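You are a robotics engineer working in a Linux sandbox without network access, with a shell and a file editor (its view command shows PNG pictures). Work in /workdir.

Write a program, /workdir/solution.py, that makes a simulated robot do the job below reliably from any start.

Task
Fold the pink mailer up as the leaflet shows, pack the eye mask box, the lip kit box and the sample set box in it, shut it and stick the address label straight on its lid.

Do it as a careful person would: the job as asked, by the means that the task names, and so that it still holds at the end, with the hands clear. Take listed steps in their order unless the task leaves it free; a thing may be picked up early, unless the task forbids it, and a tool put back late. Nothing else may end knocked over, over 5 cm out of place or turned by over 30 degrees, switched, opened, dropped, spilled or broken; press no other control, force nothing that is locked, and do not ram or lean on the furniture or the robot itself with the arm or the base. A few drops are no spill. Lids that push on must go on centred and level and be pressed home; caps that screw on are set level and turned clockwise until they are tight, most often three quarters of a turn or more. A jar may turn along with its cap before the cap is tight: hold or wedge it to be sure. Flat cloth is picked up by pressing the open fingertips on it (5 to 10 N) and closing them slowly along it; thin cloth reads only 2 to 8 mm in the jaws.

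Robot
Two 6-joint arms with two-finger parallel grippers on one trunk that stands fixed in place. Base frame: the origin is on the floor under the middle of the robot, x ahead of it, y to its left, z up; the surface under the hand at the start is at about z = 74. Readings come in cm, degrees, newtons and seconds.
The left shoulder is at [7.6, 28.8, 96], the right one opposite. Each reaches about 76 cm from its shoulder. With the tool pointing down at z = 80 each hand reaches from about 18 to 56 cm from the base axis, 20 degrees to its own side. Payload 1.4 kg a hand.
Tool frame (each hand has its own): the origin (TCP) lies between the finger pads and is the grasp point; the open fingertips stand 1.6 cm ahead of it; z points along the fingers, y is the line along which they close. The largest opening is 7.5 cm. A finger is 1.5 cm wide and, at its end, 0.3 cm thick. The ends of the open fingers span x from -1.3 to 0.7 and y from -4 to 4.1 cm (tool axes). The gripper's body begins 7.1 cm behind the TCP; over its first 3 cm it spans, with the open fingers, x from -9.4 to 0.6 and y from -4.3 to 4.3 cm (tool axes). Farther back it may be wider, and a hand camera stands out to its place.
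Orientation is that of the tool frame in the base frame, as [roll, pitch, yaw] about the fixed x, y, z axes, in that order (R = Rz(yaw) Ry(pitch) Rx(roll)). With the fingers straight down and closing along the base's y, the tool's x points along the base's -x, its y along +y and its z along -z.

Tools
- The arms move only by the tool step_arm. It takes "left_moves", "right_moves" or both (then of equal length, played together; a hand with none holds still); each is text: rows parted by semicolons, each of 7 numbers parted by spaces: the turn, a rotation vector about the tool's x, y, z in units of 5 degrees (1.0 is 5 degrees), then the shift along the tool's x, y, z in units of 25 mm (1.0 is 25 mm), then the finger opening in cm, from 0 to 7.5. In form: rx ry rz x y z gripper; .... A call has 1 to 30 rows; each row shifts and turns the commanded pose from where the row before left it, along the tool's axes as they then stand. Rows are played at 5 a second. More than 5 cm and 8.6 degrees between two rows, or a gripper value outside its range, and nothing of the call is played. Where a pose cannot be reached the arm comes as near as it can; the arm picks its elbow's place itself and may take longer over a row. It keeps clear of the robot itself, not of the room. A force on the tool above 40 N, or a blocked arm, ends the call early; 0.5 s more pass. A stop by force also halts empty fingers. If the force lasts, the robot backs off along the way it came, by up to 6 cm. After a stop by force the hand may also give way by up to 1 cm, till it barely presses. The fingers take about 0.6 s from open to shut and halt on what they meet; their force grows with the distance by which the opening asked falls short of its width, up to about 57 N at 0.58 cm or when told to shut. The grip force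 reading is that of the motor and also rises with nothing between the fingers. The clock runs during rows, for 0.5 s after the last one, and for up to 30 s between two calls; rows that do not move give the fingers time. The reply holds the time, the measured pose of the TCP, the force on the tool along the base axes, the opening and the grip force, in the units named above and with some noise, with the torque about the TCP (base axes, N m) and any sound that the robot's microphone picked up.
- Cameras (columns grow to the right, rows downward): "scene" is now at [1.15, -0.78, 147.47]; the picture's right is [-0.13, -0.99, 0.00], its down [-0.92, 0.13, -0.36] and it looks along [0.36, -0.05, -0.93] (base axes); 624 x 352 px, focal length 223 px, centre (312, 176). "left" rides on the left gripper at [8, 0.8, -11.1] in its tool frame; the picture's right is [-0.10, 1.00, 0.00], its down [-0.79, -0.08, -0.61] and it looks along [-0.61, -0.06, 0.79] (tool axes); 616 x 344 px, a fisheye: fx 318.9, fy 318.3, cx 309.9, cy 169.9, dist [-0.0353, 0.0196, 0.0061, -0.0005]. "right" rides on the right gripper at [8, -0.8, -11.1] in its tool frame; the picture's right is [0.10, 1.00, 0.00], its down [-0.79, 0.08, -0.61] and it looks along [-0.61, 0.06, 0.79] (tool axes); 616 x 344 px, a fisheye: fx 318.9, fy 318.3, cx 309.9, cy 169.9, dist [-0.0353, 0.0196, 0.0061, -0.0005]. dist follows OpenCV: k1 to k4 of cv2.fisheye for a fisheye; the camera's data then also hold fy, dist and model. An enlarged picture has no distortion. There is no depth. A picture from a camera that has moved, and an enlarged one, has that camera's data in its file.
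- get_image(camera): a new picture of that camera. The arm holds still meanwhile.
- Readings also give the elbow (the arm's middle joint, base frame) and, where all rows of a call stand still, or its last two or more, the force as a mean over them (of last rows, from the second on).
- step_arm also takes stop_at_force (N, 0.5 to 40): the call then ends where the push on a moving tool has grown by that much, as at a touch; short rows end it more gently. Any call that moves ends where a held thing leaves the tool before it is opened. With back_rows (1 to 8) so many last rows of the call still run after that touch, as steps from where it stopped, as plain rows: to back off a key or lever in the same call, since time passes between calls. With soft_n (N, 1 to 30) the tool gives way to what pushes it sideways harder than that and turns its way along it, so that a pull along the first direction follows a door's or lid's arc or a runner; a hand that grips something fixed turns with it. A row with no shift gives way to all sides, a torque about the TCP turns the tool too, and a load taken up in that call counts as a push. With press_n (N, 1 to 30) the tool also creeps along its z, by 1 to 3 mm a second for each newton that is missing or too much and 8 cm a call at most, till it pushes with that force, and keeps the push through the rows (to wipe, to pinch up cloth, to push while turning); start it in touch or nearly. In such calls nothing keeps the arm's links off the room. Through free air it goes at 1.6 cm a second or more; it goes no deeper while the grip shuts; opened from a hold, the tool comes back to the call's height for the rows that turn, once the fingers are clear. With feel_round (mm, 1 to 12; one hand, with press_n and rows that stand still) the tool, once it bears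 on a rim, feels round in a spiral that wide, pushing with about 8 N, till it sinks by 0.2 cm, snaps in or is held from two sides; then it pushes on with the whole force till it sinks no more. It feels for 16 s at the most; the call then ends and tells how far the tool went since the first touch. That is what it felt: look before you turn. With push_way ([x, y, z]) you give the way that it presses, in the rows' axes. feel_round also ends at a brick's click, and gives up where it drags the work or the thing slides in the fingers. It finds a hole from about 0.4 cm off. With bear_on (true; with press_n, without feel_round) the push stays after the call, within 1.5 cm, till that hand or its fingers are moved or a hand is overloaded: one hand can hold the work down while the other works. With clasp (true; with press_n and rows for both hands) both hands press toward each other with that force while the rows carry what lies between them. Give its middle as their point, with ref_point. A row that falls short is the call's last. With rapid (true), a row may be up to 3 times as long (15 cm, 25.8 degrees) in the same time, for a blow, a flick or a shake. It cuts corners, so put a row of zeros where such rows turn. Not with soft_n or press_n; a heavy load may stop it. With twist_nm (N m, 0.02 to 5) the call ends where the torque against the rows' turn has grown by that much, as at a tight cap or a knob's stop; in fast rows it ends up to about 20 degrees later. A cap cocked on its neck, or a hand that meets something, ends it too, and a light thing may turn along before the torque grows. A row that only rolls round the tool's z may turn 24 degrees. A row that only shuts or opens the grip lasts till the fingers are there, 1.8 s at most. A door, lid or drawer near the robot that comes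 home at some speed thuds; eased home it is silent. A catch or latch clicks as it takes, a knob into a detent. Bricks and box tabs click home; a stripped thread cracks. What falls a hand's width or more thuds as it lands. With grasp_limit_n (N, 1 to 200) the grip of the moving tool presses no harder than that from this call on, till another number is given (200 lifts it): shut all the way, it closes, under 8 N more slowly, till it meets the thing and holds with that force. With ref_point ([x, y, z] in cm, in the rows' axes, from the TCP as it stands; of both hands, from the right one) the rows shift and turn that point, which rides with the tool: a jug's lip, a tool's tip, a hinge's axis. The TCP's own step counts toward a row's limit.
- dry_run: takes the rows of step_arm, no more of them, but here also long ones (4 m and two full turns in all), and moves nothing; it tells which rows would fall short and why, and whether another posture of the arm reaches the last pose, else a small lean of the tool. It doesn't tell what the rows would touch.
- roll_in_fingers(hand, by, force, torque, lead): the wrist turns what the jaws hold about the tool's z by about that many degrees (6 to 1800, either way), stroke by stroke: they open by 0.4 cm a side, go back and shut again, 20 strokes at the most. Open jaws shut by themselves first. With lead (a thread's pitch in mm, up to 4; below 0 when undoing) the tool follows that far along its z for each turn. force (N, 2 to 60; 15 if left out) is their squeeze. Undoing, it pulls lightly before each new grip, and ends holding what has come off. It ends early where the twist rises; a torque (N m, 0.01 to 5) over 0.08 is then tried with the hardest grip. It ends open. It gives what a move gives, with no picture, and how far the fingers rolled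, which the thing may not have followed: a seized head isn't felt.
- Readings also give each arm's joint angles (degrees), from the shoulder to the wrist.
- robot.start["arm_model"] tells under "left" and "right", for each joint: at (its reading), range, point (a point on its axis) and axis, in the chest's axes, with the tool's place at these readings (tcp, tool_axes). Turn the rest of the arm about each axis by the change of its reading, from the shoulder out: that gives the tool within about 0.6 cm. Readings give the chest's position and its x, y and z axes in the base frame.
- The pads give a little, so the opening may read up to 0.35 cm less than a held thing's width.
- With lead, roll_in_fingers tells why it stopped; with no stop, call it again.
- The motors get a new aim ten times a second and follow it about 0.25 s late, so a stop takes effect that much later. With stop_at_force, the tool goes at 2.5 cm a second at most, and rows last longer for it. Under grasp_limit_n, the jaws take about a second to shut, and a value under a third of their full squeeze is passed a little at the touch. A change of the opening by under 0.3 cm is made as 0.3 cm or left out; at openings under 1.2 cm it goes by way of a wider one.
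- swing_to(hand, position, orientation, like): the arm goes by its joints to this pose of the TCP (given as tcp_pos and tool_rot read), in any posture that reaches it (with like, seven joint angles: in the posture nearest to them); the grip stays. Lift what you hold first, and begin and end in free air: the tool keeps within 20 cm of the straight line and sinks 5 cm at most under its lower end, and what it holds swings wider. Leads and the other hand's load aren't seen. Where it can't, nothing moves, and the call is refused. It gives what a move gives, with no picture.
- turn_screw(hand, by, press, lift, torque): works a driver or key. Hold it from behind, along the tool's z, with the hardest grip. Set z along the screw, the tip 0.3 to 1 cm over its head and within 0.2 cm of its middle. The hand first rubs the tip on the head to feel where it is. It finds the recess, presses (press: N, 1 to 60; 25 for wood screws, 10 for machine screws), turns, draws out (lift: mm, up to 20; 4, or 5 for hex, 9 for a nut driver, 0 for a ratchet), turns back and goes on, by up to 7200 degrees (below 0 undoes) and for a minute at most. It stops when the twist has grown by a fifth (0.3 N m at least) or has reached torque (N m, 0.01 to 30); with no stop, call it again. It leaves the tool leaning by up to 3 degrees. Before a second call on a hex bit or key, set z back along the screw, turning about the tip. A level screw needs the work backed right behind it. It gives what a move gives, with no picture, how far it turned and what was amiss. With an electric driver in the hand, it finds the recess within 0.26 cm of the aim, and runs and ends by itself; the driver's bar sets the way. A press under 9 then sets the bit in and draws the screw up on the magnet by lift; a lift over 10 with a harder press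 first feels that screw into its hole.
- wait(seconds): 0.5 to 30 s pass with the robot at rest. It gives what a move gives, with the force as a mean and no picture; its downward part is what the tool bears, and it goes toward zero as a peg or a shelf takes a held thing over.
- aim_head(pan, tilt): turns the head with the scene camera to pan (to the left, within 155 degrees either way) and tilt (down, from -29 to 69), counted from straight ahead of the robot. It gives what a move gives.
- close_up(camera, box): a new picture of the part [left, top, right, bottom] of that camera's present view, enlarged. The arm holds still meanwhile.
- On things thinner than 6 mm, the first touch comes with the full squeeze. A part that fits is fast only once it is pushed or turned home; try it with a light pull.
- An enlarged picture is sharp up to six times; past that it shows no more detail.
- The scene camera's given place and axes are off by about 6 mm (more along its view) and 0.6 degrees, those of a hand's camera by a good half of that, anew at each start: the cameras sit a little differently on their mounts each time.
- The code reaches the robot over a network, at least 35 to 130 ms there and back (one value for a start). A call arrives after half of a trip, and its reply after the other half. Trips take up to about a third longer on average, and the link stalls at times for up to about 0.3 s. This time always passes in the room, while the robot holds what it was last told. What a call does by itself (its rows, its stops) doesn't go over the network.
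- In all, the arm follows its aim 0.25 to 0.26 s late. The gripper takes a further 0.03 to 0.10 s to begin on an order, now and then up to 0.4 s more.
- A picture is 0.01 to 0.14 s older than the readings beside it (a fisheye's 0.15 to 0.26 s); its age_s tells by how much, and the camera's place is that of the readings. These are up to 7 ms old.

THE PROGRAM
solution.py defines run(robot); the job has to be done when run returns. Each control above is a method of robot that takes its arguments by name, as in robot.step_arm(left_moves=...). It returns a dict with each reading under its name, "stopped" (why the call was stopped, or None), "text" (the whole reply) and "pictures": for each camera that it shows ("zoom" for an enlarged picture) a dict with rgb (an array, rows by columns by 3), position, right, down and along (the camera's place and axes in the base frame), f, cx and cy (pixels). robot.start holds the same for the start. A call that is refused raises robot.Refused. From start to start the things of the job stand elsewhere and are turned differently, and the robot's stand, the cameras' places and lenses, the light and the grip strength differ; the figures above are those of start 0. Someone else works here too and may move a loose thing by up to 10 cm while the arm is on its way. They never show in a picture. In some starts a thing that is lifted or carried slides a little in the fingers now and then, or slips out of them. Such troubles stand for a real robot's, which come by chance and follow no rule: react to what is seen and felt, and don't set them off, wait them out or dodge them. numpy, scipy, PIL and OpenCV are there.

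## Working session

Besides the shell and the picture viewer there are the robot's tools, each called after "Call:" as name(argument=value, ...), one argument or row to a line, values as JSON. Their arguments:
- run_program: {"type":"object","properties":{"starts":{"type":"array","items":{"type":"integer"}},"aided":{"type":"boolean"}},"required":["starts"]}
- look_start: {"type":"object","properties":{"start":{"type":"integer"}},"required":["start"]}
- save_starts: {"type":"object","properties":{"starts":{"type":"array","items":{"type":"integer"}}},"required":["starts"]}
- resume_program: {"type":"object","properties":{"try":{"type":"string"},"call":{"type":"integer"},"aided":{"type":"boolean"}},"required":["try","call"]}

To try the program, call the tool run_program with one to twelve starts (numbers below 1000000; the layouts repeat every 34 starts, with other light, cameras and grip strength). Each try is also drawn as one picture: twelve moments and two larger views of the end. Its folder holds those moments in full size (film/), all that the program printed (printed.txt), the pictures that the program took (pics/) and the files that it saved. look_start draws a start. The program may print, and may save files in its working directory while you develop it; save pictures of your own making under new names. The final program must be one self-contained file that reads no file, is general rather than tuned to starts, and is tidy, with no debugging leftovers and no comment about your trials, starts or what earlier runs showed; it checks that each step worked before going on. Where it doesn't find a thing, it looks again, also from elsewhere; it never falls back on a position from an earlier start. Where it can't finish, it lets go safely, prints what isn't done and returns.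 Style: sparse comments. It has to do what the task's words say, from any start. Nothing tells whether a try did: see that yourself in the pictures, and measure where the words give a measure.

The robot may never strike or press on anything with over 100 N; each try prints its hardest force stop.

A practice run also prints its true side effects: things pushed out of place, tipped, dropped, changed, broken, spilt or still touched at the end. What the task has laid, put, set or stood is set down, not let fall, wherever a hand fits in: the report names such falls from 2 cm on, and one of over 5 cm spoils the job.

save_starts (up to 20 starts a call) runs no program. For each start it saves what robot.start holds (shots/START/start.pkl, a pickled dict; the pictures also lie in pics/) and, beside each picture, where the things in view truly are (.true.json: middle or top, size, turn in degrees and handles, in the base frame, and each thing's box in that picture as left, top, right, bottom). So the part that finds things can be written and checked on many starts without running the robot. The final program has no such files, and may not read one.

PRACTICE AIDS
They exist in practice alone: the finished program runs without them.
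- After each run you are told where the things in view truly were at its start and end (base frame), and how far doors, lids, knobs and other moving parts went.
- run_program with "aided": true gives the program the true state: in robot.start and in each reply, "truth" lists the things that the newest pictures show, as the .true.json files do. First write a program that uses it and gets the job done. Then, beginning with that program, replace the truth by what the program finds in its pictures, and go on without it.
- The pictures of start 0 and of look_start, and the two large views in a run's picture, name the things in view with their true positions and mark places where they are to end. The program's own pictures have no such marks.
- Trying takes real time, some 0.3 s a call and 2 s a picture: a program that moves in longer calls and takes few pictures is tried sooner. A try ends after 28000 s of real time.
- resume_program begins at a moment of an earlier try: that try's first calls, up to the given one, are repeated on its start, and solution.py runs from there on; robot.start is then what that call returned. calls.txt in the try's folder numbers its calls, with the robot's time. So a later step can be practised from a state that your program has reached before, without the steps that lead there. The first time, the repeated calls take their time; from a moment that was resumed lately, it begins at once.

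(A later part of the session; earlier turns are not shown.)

```bash
cd /workdir && ls && wc -l src/* dev/*.py && cat dev/lib.py && cat dev/e.py
```

```text
dev
m1.png
m2.png
pics
runs
shots
solution.py
src
start0
  105 src/a_geo.py
  273 src/b_arm.py
   75 src/c_view.py
  145 src/d_model.py
  185 src/e_fit.py
   44 src/f_job.py
  136 dev/base.py
   41 dev/body.py
   30 dev/clear.py
   72 dev/dbg.py
   17 dev/draw.py
   39 dev/dry.py
   39 dev/e.py
   27 dev/e034.py
   23 dev/e035.py
   26 dev/e1.py
    5 dev/env.py
  106 dev/fit.py
   22 dev/geo.py
   22 dev/lay.py
   54 dev/lib.py
   80 dev/model.py
   11 dev/mont.py
    6 dev/t.py
   14 dev/t2.py
   24 dev/t3.py
 1621 total
def scoop_way(E,d,r,R,f,top,g=3.0):
    """E: point of the edge on the table, d inward"""
    H=E+r*d+0.15*Z
    def arc(a,rr=r,force=2.5,grip=g):
        c,s=cs(a); out=-c*d+s*Z
        return at(H+rr*out,R,grip,f,-force*out)
    return H,arc
def scoop_tool(d,tilt,f,lean=0):
    c,s=cs(tilt); n=d*c+Z*s
    return turn(n*lean)@tool(d*s-Z*c,-f*n)
def carried(pose,Q,centre,shift=np.zeros(3)):
    return pose._replace(p=centre+shift+Q@(pose.p-centre),R=Q@pose.R)
def refit(job,m,free,tag="",uvz=(0,3,4),half=34,shift=1.0,spin=3.0,lift=0,more=()):
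    job.m=m; v=see(job,tag,uvz,half); fit=fit_mailer([v,*more],m,shift,spin,free,lift=lift); job.m=fit.mailer
    print("   FIT",fit.mailer.t,round(fit.mailer.yaw,1),"tilt",round(np.degrees(np.arccos(fit.mailer.R[2,2]))),{k:(round(fit.mailer[k]),float(round(fit.spread[k],1))) for k in free},round(fit.share,2),fit.count)
    cv2.imwrite(f"fit{NCALL[0]:03d}.png",draw(v,fit.mailer)); return fit.mailer
def ear_pose(m,ear,r,lean,grip,finger=0,h=3.0,sense=1):
    """fingers in the ear's plane, tips r from its crease"""
    k=1 if ear[-1]=="R" else -1; w=1 if ear[3]=="B" else -1
    i=NAMES.index(ear); R=m.Rs[i]; c,s=cs(lean)
    return at(m.on(ear,k*(8.98+r),w*(5.9+h)),tool(R@V(-k*c,-w*s,0),k*w*sense*R[:,2]),grip,finger)
def wall_pose(m,th,grip,u=-4.5,r=3.8,lean=30,off=0,finger=0):
    """fingers along the front wall, tips r from its crease; u<0: left hand"""
    mm=m.bent(front=th); R=mm.Rs[NAMES.index("front")]; c,s=cs(lean); k=-np.sign(u)
    return at(mm.on("front",u,-5.9-r,0.15+off),tool(R@V(k*s,c,0),k*R[:,2]),grip,finger)
def pitched(m,a,**ang):
    """front end raised by a about the back crease"""
    Q=turn(-a*m.R[:,0]); c=m(0,5.9,0); return Mailer(Q@m.R,c+Q@(m.t-c),{**m.angles,**ang})
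def between(a,b,t): return Mailer.lying(*(a.t+t*(b.t-a.t))[:2],a.yaw+t*wrap(b.yaw-a.yaw))
def side_tool(m,k,tilt,lean):
    """closing in the u-z plane, pointing inward by tilt and to the lid by lean; +y finger is the inner one for k=1"""
    c,s=cs(tilt); cl,sl=cs(lean)
    return tool(m.R@V(-k*s*cl,sl,-c*cl),m.R@V(-c,0,k*s))
def rolled(m,k,a,shift=np.zeros(3)):
    """floor tilted by a about the crease of side k"""
    Q=turn(k*a*m.R[:,1]); c=m(9.33*k,0,0); return Mailer(Q@m.R,c+shift+Q@(m.t-c),m.angles)
def roll_way(m,k=1,v=-0.5):
    """(u,z of the inner fingertip's pad edge, opening, tilt, lean)"""
    pts=[(19.5,1.2,0,52,10),(18.5,4.5,0,52,12),(16.5,8.0,0,50,15),(13.5,10.2,0,42,18),(10.2,11.0,2,28,22),(7.8,10.8,4,15,25),(5.8,9.6,6,5,25),(4.6,8.0,7,0,25),(4.3,6.4,7,0,25),
         (4.6,4.8,6.2,0,25),(5.5,3.4,4.6,0,25),(6.8,2.5,3.0,0,25),(7.9,2.2,1.8,0,25)]
    return [at(m(k*u,v,z),side_tool(m,k,t,l),g,k) for u,z,g,t,l in pts]
def fold_ears(job,arm,k,m):
    rig=job.rig; U=k*m.R[:,0]; s="R" if k>0 else "L"
    def back(a): return at(m.bent(**{"earB"+s:a}).on("earB"+s,k*(8.98+3.3),5.9+2.4,-0.35),side_tool(m,k,45,np.interp(a,(0,130),(0,45))),0)
    S=back(-20)
    rig.go(arm,S.moved(6*U+6*Z).freely(),S._replace(p=S.p+4*U),S)
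    rig.go(arm,*[back(a) for a in range(0,196,15)],speed=2)
    rig.call("wait",seconds=2)
    def front(a): c,s=cs(a); return at(m(k*(9+3.6*c+0.4*s),-5.9+3.6*s-0.6*c,4.6),side_tool(m,k,35,16),0)
    S=front(-30)
    rig.go(arm,*[back(a) for a in range(150,59,-15)],back(60).moved(4*U+6*Z),S.moved(6*Z).freely(),S)
    rig.go(arm,*[front(a) for a in range(-15,196,15)],speed=2)
    rig.call("wait",seconds=2)
    rig.go(arm,*[front(a) for a in range(165,59,-15)],front(60).moved(8*U+8*Z))
def run(robot):
    job=restore(robot,"/workdir/runs/053_start4/ready.pkl"); NCALL[0]=94; rig=job.rig; m=job.m
    L,Rt=job.left,job.right
    def P(v,z,g,l=31): return at(m(8.9,v,z),side_tool(m,1,0,l),g)
    S=P(1.0,2.0,4)
    rig.go(Rt,S.back(9).freely(),S)
    S=S.opened(0); rig.go(Rt,S.opened(1.5),S,S,S,S,S,grasp_limit_n=4); tell(job,Rt,"pinch")
    z=2.0; d=1.0
    for i in range(8):
        z-=d; C=P(1.0,z,0); rig.go(Rt,C,C,speed=0.5); tell(job,Rt,z)
        m1=refit(job,job.m,dict(back=6,lid=0.5),shift=0.3,spin=1)
        if m1["back"]>86: break
        d=np.clip((88-m1["back"])/12,0.2,0.6)
    A=Rt.goal; rig.go(Rt,A,A,A,A,A,grasp_limit_n=200)
    B=L.pose.opened(2); rig.go(L,B,B,B,B.back(8)); job.park(L)
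    m=refit(job,job.m.bent(front=89,earBR=88,earFR=88),dict(front=2,back=2,lid=1)); save(job,"held")
    A=Rt.pose.opened(0); m1=Mailer.lying(39,-14,-90,m.angles); Q=m1.R@m.R.T
    A1=carried(A,Q,m.t,m1.t-m.t); job.m=m1
    rig.go(Rt,A.moved(1.5*Z),A1.moved(1.5*Z),A1.pushing(-5*Z),speed=1.5)
    m=refit(job,m1,dict(front=2,back=2,lid=1)); U=-m.R[:,0]
    fold_ears(job,L,-1,m)
    m=refit(job,m.bent(earBL=90,earFL=90),dict(front=2,back=2,lid=1,earBL=8,earFL=8),uvz=(-4,0,3),half=24); save(job,"leftears")
    A1=Rt.goal
    rig.go(Rt,A1.moved(4*Z),speed=1.5)
    way=roll_way(m,-1); S=way[0].moved(0.6*Z)
    rig.go(L,S.moved(4.3*U+8*Z).freely(),S.moved(4.3*U+1.5*Z),S)
    rig.move({Rt:[A1],L:[way[1]]},speed=1.0,together=True)
    m=refit(job,m.bent(outerL=13,topL=11,innerL=10),dict(front=2,back=2,outerL=3,innerL=5)); save(job,"under")
    def P(u,z,g,t,l): return at(m(-u,-0.3,z),side_tool(m,-1,t,l),g,-1)
    way=[P(*p) for p in ((16.5,8.0,0,52,14),(13.5,10.2,1,52,16),(10.2,11.0,4,52,18),(7.8,10.4,6.5,54,20),(6.5,8.8,7,56,20),(6.5,7.2,6.6,58,20),(6.9,6.0,6,60,20))]
    for a,b in ((0,5),(5,7)):
        rig.go(L,*way[a:b],speed=1.5); tell(job,L,b,-1); peek(job,L)
    for F in (5,12):
        rig.go(L,way[-1].pushing(-F*Z)); tell(job,L,"press",-1); peek(job,L)
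    save(job,"pressed")
    for p,F in (((6.9,5.1,4.0,45,22),8),((7.2,4.3,2.8,30,24),6),((7.75,3.6,1.9,15,25),4),((8.2,3.2,1.1,0,25),2),((8.5,3.2,0.6,0,25),2)):
        rig.go(L,P(*p).pushing(-F*Z),speed=1.0,spin=4); tell(job,L,p,-1); peek(job,L)
    save(job,"shut")
    C=L.pose; rig.go(L,C.opened(0.6),*[C.opened(3)]*4); peek(job,L,"open")
```

```bash
cd /workdir && cat src/a_geo.py src/b_arm.py
```

```text
"""Fold the pink mailer, pack the three boxes, shut it and stick on the label."""
import re
from collections import namedtuple

import cv2
import numpy as np
from scipy.spatial.transform import Rotation

TABLE = 74.0
HANDS = ("left", "right")
X, Y, Z = np.eye(3)
TIP = 1.6 * Z
TRUNK = np.array([16.4, 39.4, 87.5])
DOWN = np.diag([-1.0, 1.0, -1.0])


class Failed(Exception):
    """A step of the job could not be done."""


def V(*a):
    return np.array(a, float)


def unit(v):
    return np.asarray(v, float) / np.linalg.norm(v)


def cs(a):
    return np.cos(np.radians(a)), np.sin(np.radians(a))


def wrap(a, period=360.0):
    return (a + period / 2) % period - period / 2


def turn(v):
    return cv2.Rodrigues(np.radians(np.asarray(v, float)))[0]


def rotvec(R):
    return np.degrees(Rotation.from_matrix(R).as_rotvec())


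def rx(a):
    return turn(a * X)


def ry(a):
    return turn(a * Y)


def rz(a):
    return turn(a * Z)


def ori(heading, tilt=0.0, roll=0.0):
    """Fingers tilted from straight down towards the heading, then rolled."""
    return rz(heading) @ ry(-tilt) @ DOWN @ rz(roll)


def bearing(v):
    return float(np.degrees(np.arctan2(v[1], v[0])))


class Pose(namedtuple("Pose", "p R grip push free", defaults=(None, np.zeros(3), False))):
    """A pose of a hand. push: the force (N) of the fingertips; free: reached by the joints, not in a line."""

    def moved(self, shift):
        return self._replace(p=self.p + shift, push=np.zeros(3))

    def back(self, distance):
        return self.moved(-distance * self.R[:, 2])

    def opened(self, grip):
        return self._replace(grip=grip)

    def pushing(self, push):
        return self._replace(push=push)

    def freely(self):
        return self._replace(free=True)


class Block(namedtuple("Block", "centre R half")):
    """A box in the room."""

    def distance(self, points):
        beyond = np.abs((points - self.centre) @ self.R) - self.half
        return np.linalg.norm(np.maximum(beyond, 0), axis=-1) + np.minimum(beyond.max(-1), 0)


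def at(point, R, grip=None, finger=0, push=np.zeros(3)):
    """Pose with a fingertip (finger = +-1) or the middle of both tips at the point."""
    offset = TIP + (finger * grip / 2 * Y if finger else 0)
    return Pose(np.asarray(point, float) - R @ offset, R, grip, push)


def tool(along, closing):
    """Orientation with the fingers pointing along one direction and the tool's y nearest to the other."""
    z = unit(along)
    x = unit(np.cross(closing, z))
    return np.c_[x, np.cross(z, x), z]


class Arm:
    """Kinematics of one arm, with the errors between its readings and its true pose."""
    USED = [0, 1, 3, 4, 5, 6]
    # joint zeros, mount of the arm, mount of the camera (degrees, cm)
    SPREAD = V(1.2, 1.2, 1.2, 1.8, 1.3, 2.2, .3, .3, .3, .6, .6, .05, .3, .3, .3, .25, .25, .25)
    SAG = V(0, 0.09, 0.15, 0.25, 0.45, 0)
    FRICTION = V(0.3, 0.7, 0.45, 0.45, 0.45, 0.35)
    STIFFNESS = V(1.4, 1.4, 1.4, 0.175, 0.175, 0.175)
    HAND = V(*[(x, y, -8.6, 1.5) for x in (-7.9, -4.4, -0.9) for y in (-3, 0, 3)], (-4.4, 0, -13, 3.3),
             (-4.4, 0, -17, 3.3), (-3, 0, -5, 2.5), (1.5, 0, -13.5, 1), (5, 0, -12.7, 1), (8.5, 0, -12, 1.9))

    def __init__(self, name, start):
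        model, chest = start["arm_model"][name], V(*start["chest position"])
        self.name = name
        self.side = 1 if name == "left" else -1
        self.zero = np.array(model["at"])[self.USED]
        self.limits = np.array(model["range"])[self.USED]
        self.points = np.array(model["point"])[self.USED] + chest
        self.axes = np.array([unit(model["axis"][i]) for i in self.USED])
        self.tcp = model["tcp"] + chest
        u, _, vt = np.linalg.svd(np.array(model["tool_axes"]).T)
        self.tool = u @ vt
        self.error = np.zeros(len(self.SPREAD))
        self.q = self.zero.copy()
        self.read(start)
        self.sync(self.read_p, self.read_R)
        self.grip = float(np.clip(self.opening, 0, 7.5))

    def forward(self, q):
        R, t, points, axes = np.eye(3), np.zeros(3), [], []
        for axis, point, angle in zip(self.axes, self.points, q - self.zero):
            points.append(R @ point + t)
            axes.append(R @ axis)
            Q = turn(axis * angle)
            t = t + R @ (point - Q @ point)
            R = R @ Q
        return R @ self.tcp + t, R @ self.tool, np.array(points), np.array(axes)

    def inverse(self, p, R, q=None, margin=0.0):
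        """Joint angles for a pose and how far they miss it."""
        if q is None:
            heading = self.axes[0, 2] * bearing(p - 24 * R[:, 2] - self.points[0])
            q = V(heading, 35, 110, 20, 90, 0)
        for _ in range(40):
            p1, R1, points, axes = self.forward(q)
            miss = np.r_[p - p1, 20 * cv2.Rodrigues(R @ R1.T)[0].ravel()]
            if np.linalg.norm(miss) < 0.005:
                break
            J = np.r_[np.cross(axes, p1 - points).T, 20 * axes.T]
            step = np.degrees(np.linalg.solve(J.T @ J + 0.3 * np.eye(6), J.T @ miss))
            step *= min(1, 20 / np.abs(step).max())
            q = np.clip(q + step, self.limits[:, 0] + margin, self.limits[:, 1] - margin)
            q[2] = max(q[2], 12)
        return q, float(np.linalg.norm(miss))

    def sag(self, q):
        p, R, points, axes = self.forward(q)
        masses = ((points[1:3].mean(0), 2, 0.9), (points[2:4].mean(0), 3, 1.2),
                  (points[4], 4, 0.4), (p - 11 * R[:, 2], 6, 0.9))
        torque = np.zeros(6)
        for centre, joints, kg in masses:
            torque[:joints] -= 0.098 * kg * np.cross(axes, centre - points)[:joints, 2]
        return self.SAG * (torque - V(0, 7, 0, 0, 0, 0))

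    def true_pose(self, q, error=None):
        e = self.error if error is None else error
        p, R = self.forward(q + e[:6] + self.sag(q))[:2]
        Q = turn(e[9:12])
        return self.points[0] + e[6:9] + Q @ (p - self.points[0]), Q @ R

    def joints_for(self, pose, near=None):
        """Joint readings at which the hand truly has this pose, and by how much it falls short."""
        e, Q = self.error, turn(self.error[9:12])
        p = self.points[0] + Q.T @ (pose.p - self.points[0] - e[6:9])
        q, miss = self.inverse(p, Q.T @ pose.R, None if near is None else near + e[:6], -5.0)
        q = q - e[:6] - self.sag(q)
        return q, miss + np.maximum(0, np.maximum(self.limits[:, 0] + 1.5 - q, q - self.limits[:, 1] + 1.5)).sum()

    def reaches(self, poses):
        q = None
        for pose in poses:
            q, miss = self.joints_for(pose, q)
            if miss > 0.1:
                return False
        return True

    def links(self, q):
        """Spheres (centres, radii) along the forearm, the wrist, the hand, its fingers and its camera."""
        p, R, points, _ = self.forward(q)
        hand = p + V((-3.8, 0, -18.4), (-4.4, 0, -9), (-3, 0, -5), TIP, (0, 0, -14), (8.5, 0, -12)) @ R.T
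        ends = ((points[2], 6.0, points[3], 6.0), (points[3], 4.7, points[4], 4.7), (hand[0], 4.3, hand[1], 5.3),
                (hand[2], 3.0, hand[3], 0.0), (hand[4], 1.5, hand[5], 1.5))
        spheres = np.vstack([np.linspace(np.r_[a, r], np.r_[b, s], 7) for a, r, b, s in ends])
        return spheres[:, :3], spheres[:, 3]

    def hull(self, q):
        """Spheres (centres, radii) that fill the arm from its elbow to the roots of its fingers."""
        p, R, points, _ = self.forward(q)
        arm = np.vstack([np.linspace(points[2], points[3], 6), np.linspace(points[3], points[4], 3)])
        return np.vstack([arm, p + self.HAND[:, :3] @ R.T]), np.r_[np.full(len(arm), 4.0), self.HAND[:, 3]]

    def clearance(self, q, blocks):
        centres, radii = self.hull(q)
        return min([(block.distance(centres) - radii).min() for block in blocks], default=np.inf)

    def gap(self, q, other, other_q):
        (a, r), (b, s) = self.links(q), other.links(other_q)
        return (np.linalg.norm(a[:, None] - b, axis=2) - r[:, None] - s).min()

    def room(self, q):
        """How far the arm stays from the trunk, the table and the ends of its joints' ranges."""
        centres, radii = self.links(q)
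        beyond = np.abs(centres) - TRUNK
        trunk = np.linalg.norm(np.maximum(beyond, 0), axis=1) + np.minimum(beyond.max(1), 0) - radii
        table = (centres[:, 2] - radii - TABLE)[np.r_[0:21, 28:35]]
        return min(trunk.min(), table.min(), np.minimum(q - self.limits[:, 0], self.limits[:, 1] - q).min() / 3)

    def rate(self, poses):
        """The least room along the poses (below zero where they are out of reach), and the joints at each."""
        q, worst, joints = None, np.inf, []
        for pose in poses:
            q, miss = self.joints_for(pose, q)
            worst = min(worst, self.room(q) - miss)
            joints.append(q)
        return worst, joints

    def read(self, reply):
        self.read_p = V(*reply[self.name + "_tcp_pos"])
        self.read_R = Rotation.from_euler("xyz", reply[self.name + "_tool_rot"], degrees=True).as_matrix()
        self.q = self.inverse(self.read_p, self.read_R, np.array(reply[self.name + "_joint angles"])[self.USED], -5.0)[0]
        self.opening = reply[self.name + "_opening"]
        self.force = V(*reply[self.name + "_contact_force"])

    def sync(self, p, R):
        self.sent = (p, R)
        self.aim = self.inverse(p, R, self.q, -5.0)[0]
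        self.lead, self.push = np.zeros(6), np.zeros(3)

    @property
    def pose(self):
        return Pose(*self.true_pose(self.q), self.opening)

    @property
    def goal(self):
        return Pose(*self.true_pose(self.aim), self.grip, self.push)

    def tip(self, finger=0):
        p, R, opening = self.pose[:3]
        return p + R @ (TIP + finger * opening / 2 * Y)

    def counts(self, way, speed, spin):
        """How many steps each leg of the way takes."""
        legs = zip([self.goal, *way], way)
        return [int(np.ceil(max(np.linalg.norm(b.p - a.p) / speed, np.linalg.norm(rotvec(a.R.T @ b.R)) / spin,
                                np.linalg.norm(b.push - a.push) / 3.5, 0.5) - 0.02)) for a, b in legs]

    def plan(self, way, counts):
        """Evenly spaced steps along the way: joint readings, opening and push."""
        last, q, out = self.goal, self.aim, []
        for pose, count in zip(way, counts):
            pose = pose._replace(grip=last.grip) if pose.grip is None else pose
            if pose.free:
                out += self.travel(q, last.grip, pose)
                last, q = pose, out[-1][0]
                continue
            swing = rotvec(last.R.T @ pose.R)
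            for k in np.arange(1, count + 1) / count:
                q, miss = self.joints_for(Pose(last.p + k * (pose.p - last.p), last.R @ turn(k * swing)), q)
                if miss > 3.0:
                    raise Failed(f"the {self.name} hand cannot reach {np.round(pose.p)}")
                out.append((np.clip(q, self.limits[:, 0] + 1.5, self.limits[:, 1] - 1.5),
                            last.grip + k * (pose.grip - last.grip), last.push + k * (pose.push - last.push)))
            last = pose
        return out

    def travel(self, q, grip, pose):
        """Steps that take the joints straight from q to the pose."""
        end, miss = self.joints_for(pose)
        if miss > 3.0:
            raise Failed(f"the {self.name} hand cannot reach {np.round(pose.p)}")
        end = np.clip(end, self.limits[:, 0] + 1.5, self.limits[:, 1] - 1.5)
        hands = [self.forward(q + k * (end - q))[:2] for k in np.linspace(0, 1, 9)]
        fastest = max(max(np.linalg.norm(b[0] - a[0]) / 3.6, np.linalg.norm(rotvec(a[1].T @ b[1])) / 6.5)
                      for a, b in zip(hands, hands[1:]))
        count = int(8 * fastest) + 1
        return [(q + k * (end - q), grip + k * (pose.grip - grip), np.zeros(3)) for k in np.arange(1, count + 1) / count]

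    def rows(self, steps):
        """Rows for step_arm; each joint is led by its friction and by the push that it has to give."""
        out = []
        for q, grip, push in steps:
            p, R, points, axes = self.forward(q)
            torque = np.cross(axes, p + R @ TIP - points) / 100 @ np.c_[push, self.push]
            give, before = (torque / self.STIFFNESS[:, None]).T
            self.lead = np.clip(self.lead + 4 * (q - self.aim) + give - before, -self.FRICTION, self.FRICTION)
            p, R = self.forward(np.clip(q + self.lead + give, self.limits[:, 0] + 0.5, self.limits[:, 1] - 0.5))[:2]
            p0, R0 = self.sent
            swing, shift = rotvec(R0.T @ R), R0.T @ (p - p0)
            part = 1 / max(1, np.linalg.norm(swing) / 8.5, np.linalg.norm(shift) / 4.9)
            p, R = p0 + part * R0 @ shift, R0 @ turn(part * swing)
            row = np.r_[part * swing / 5, part * shift / 2.5, np.clip(grip, 0, 7.5)]
            out.append(" ".join(f"{x:.4f}" for x in row))
            self.sent, self.aim, self.grip, self.push = (p, R), q, grip, push
        return "; ".join(out)


class Rig:
    """The robot, moved and read in true coordinates."""
    HEAD_SPREAD = V(.45, .45, .7, .45, .45, .45)

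    def __init__(self, robot):
        self.robot = robot
        self.left, self.right = (Arm(name, robot.start) for name in HANDS)
        self.arms = {"left": self.left, "right": self.right}
        self.head_error = np.zeros(6)
        self.scene = robot.start["pictures"]["scene"]
        self.reply = robot.start

    def call(self, name, **args):
        self.reply = getattr(self.robot, name)(**args)
        for arm in self.arms.values():
            if arm.name + "_tcp_pos" in self.reply:
                arm.read(self.reply)
        return self.reply

    def move(self, ways, speed=3.0, spin=6.5, together=False, **options):
        """Play the ways {arm: [poses]}; speed in cm and spin in degrees a row. together: pose for pose in step."""
        counts = {arm: arm.counts(way, speed, spin) for arm, way in ways.items()}
        if together:
            counts = dict.fromkeys(ways, np.max(list(counts.values()), 0))
        plans = {arm: arm.plan(way, counts[arm]) for arm, way in ways.items()}
        count, done, self.heard = max(map(len, plans.values())), 0, ""
        plans = {arm: steps + steps[-1:] * (count - len(steps)) for arm, steps in plans.items()}
        while done < count:
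            rows = {arm.name + "_moves": arm.rows(steps[done:done + 30]) for arm, steps in plans.items()}
            reply = self.call("step_arm", **rows, **options)
            self.heard += reply["text"]
            if not reply["stopped"] and "out of reach" not in reply["text"]:
                done += 30
                continue
            for arm in plans:
                arm.sync(arm.read_p, arm.read_R)
            slip = re.search(r"row (\d+)[^:]*: the held thing left", reply["text"])
            if not slip:
                return False
            done += max(int(slip[1]) - 1, 1)
        return True

    def go(self, arm, *way, **options):
        return self.move({arm: way}, **options)

    def swing(self, arm, pose):
        q = arm.joints_for(pose)[0]
        p, R = arm.forward(q)[:2]
        self.call("swing_to", hand=arm.name, position=p.tolist(), like=np.insert(q, 2, 0).tolist(),
                  orientation=Rotation.from_matrix(R).as_euler("xyz", degrees=True).tolist())
        arm.sync(p, R)

    def hand_view(self, arm):
        return View(self.call("get_image", camera=arm.name)["pictures"][arm.name], self, arm)

    def scene_view(self, centre=None, half=None):
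        """The whole scene, or an enlargement that spans half (cm) to each side of the centre."""
        if centre is None:
            self.scene = self.call("get_image", camera="scene")["pictures"]["scene"]
            return View(self.scene, self)
        whole = View(self.scene, self)
        reach = self.scene["f"] * half / ((centre - whole.eye) @ whole.axes[2]) * whole.size / whole.size[0]
        middle = np.clip(whole.px(centre), reach, whole.size - reach)
        box = np.r_[middle - reach, middle + reach].astype(int).tolist()
        return View(self.call("close_up", camera="scene", box=box)["pictures"]["zoom"], self)
```

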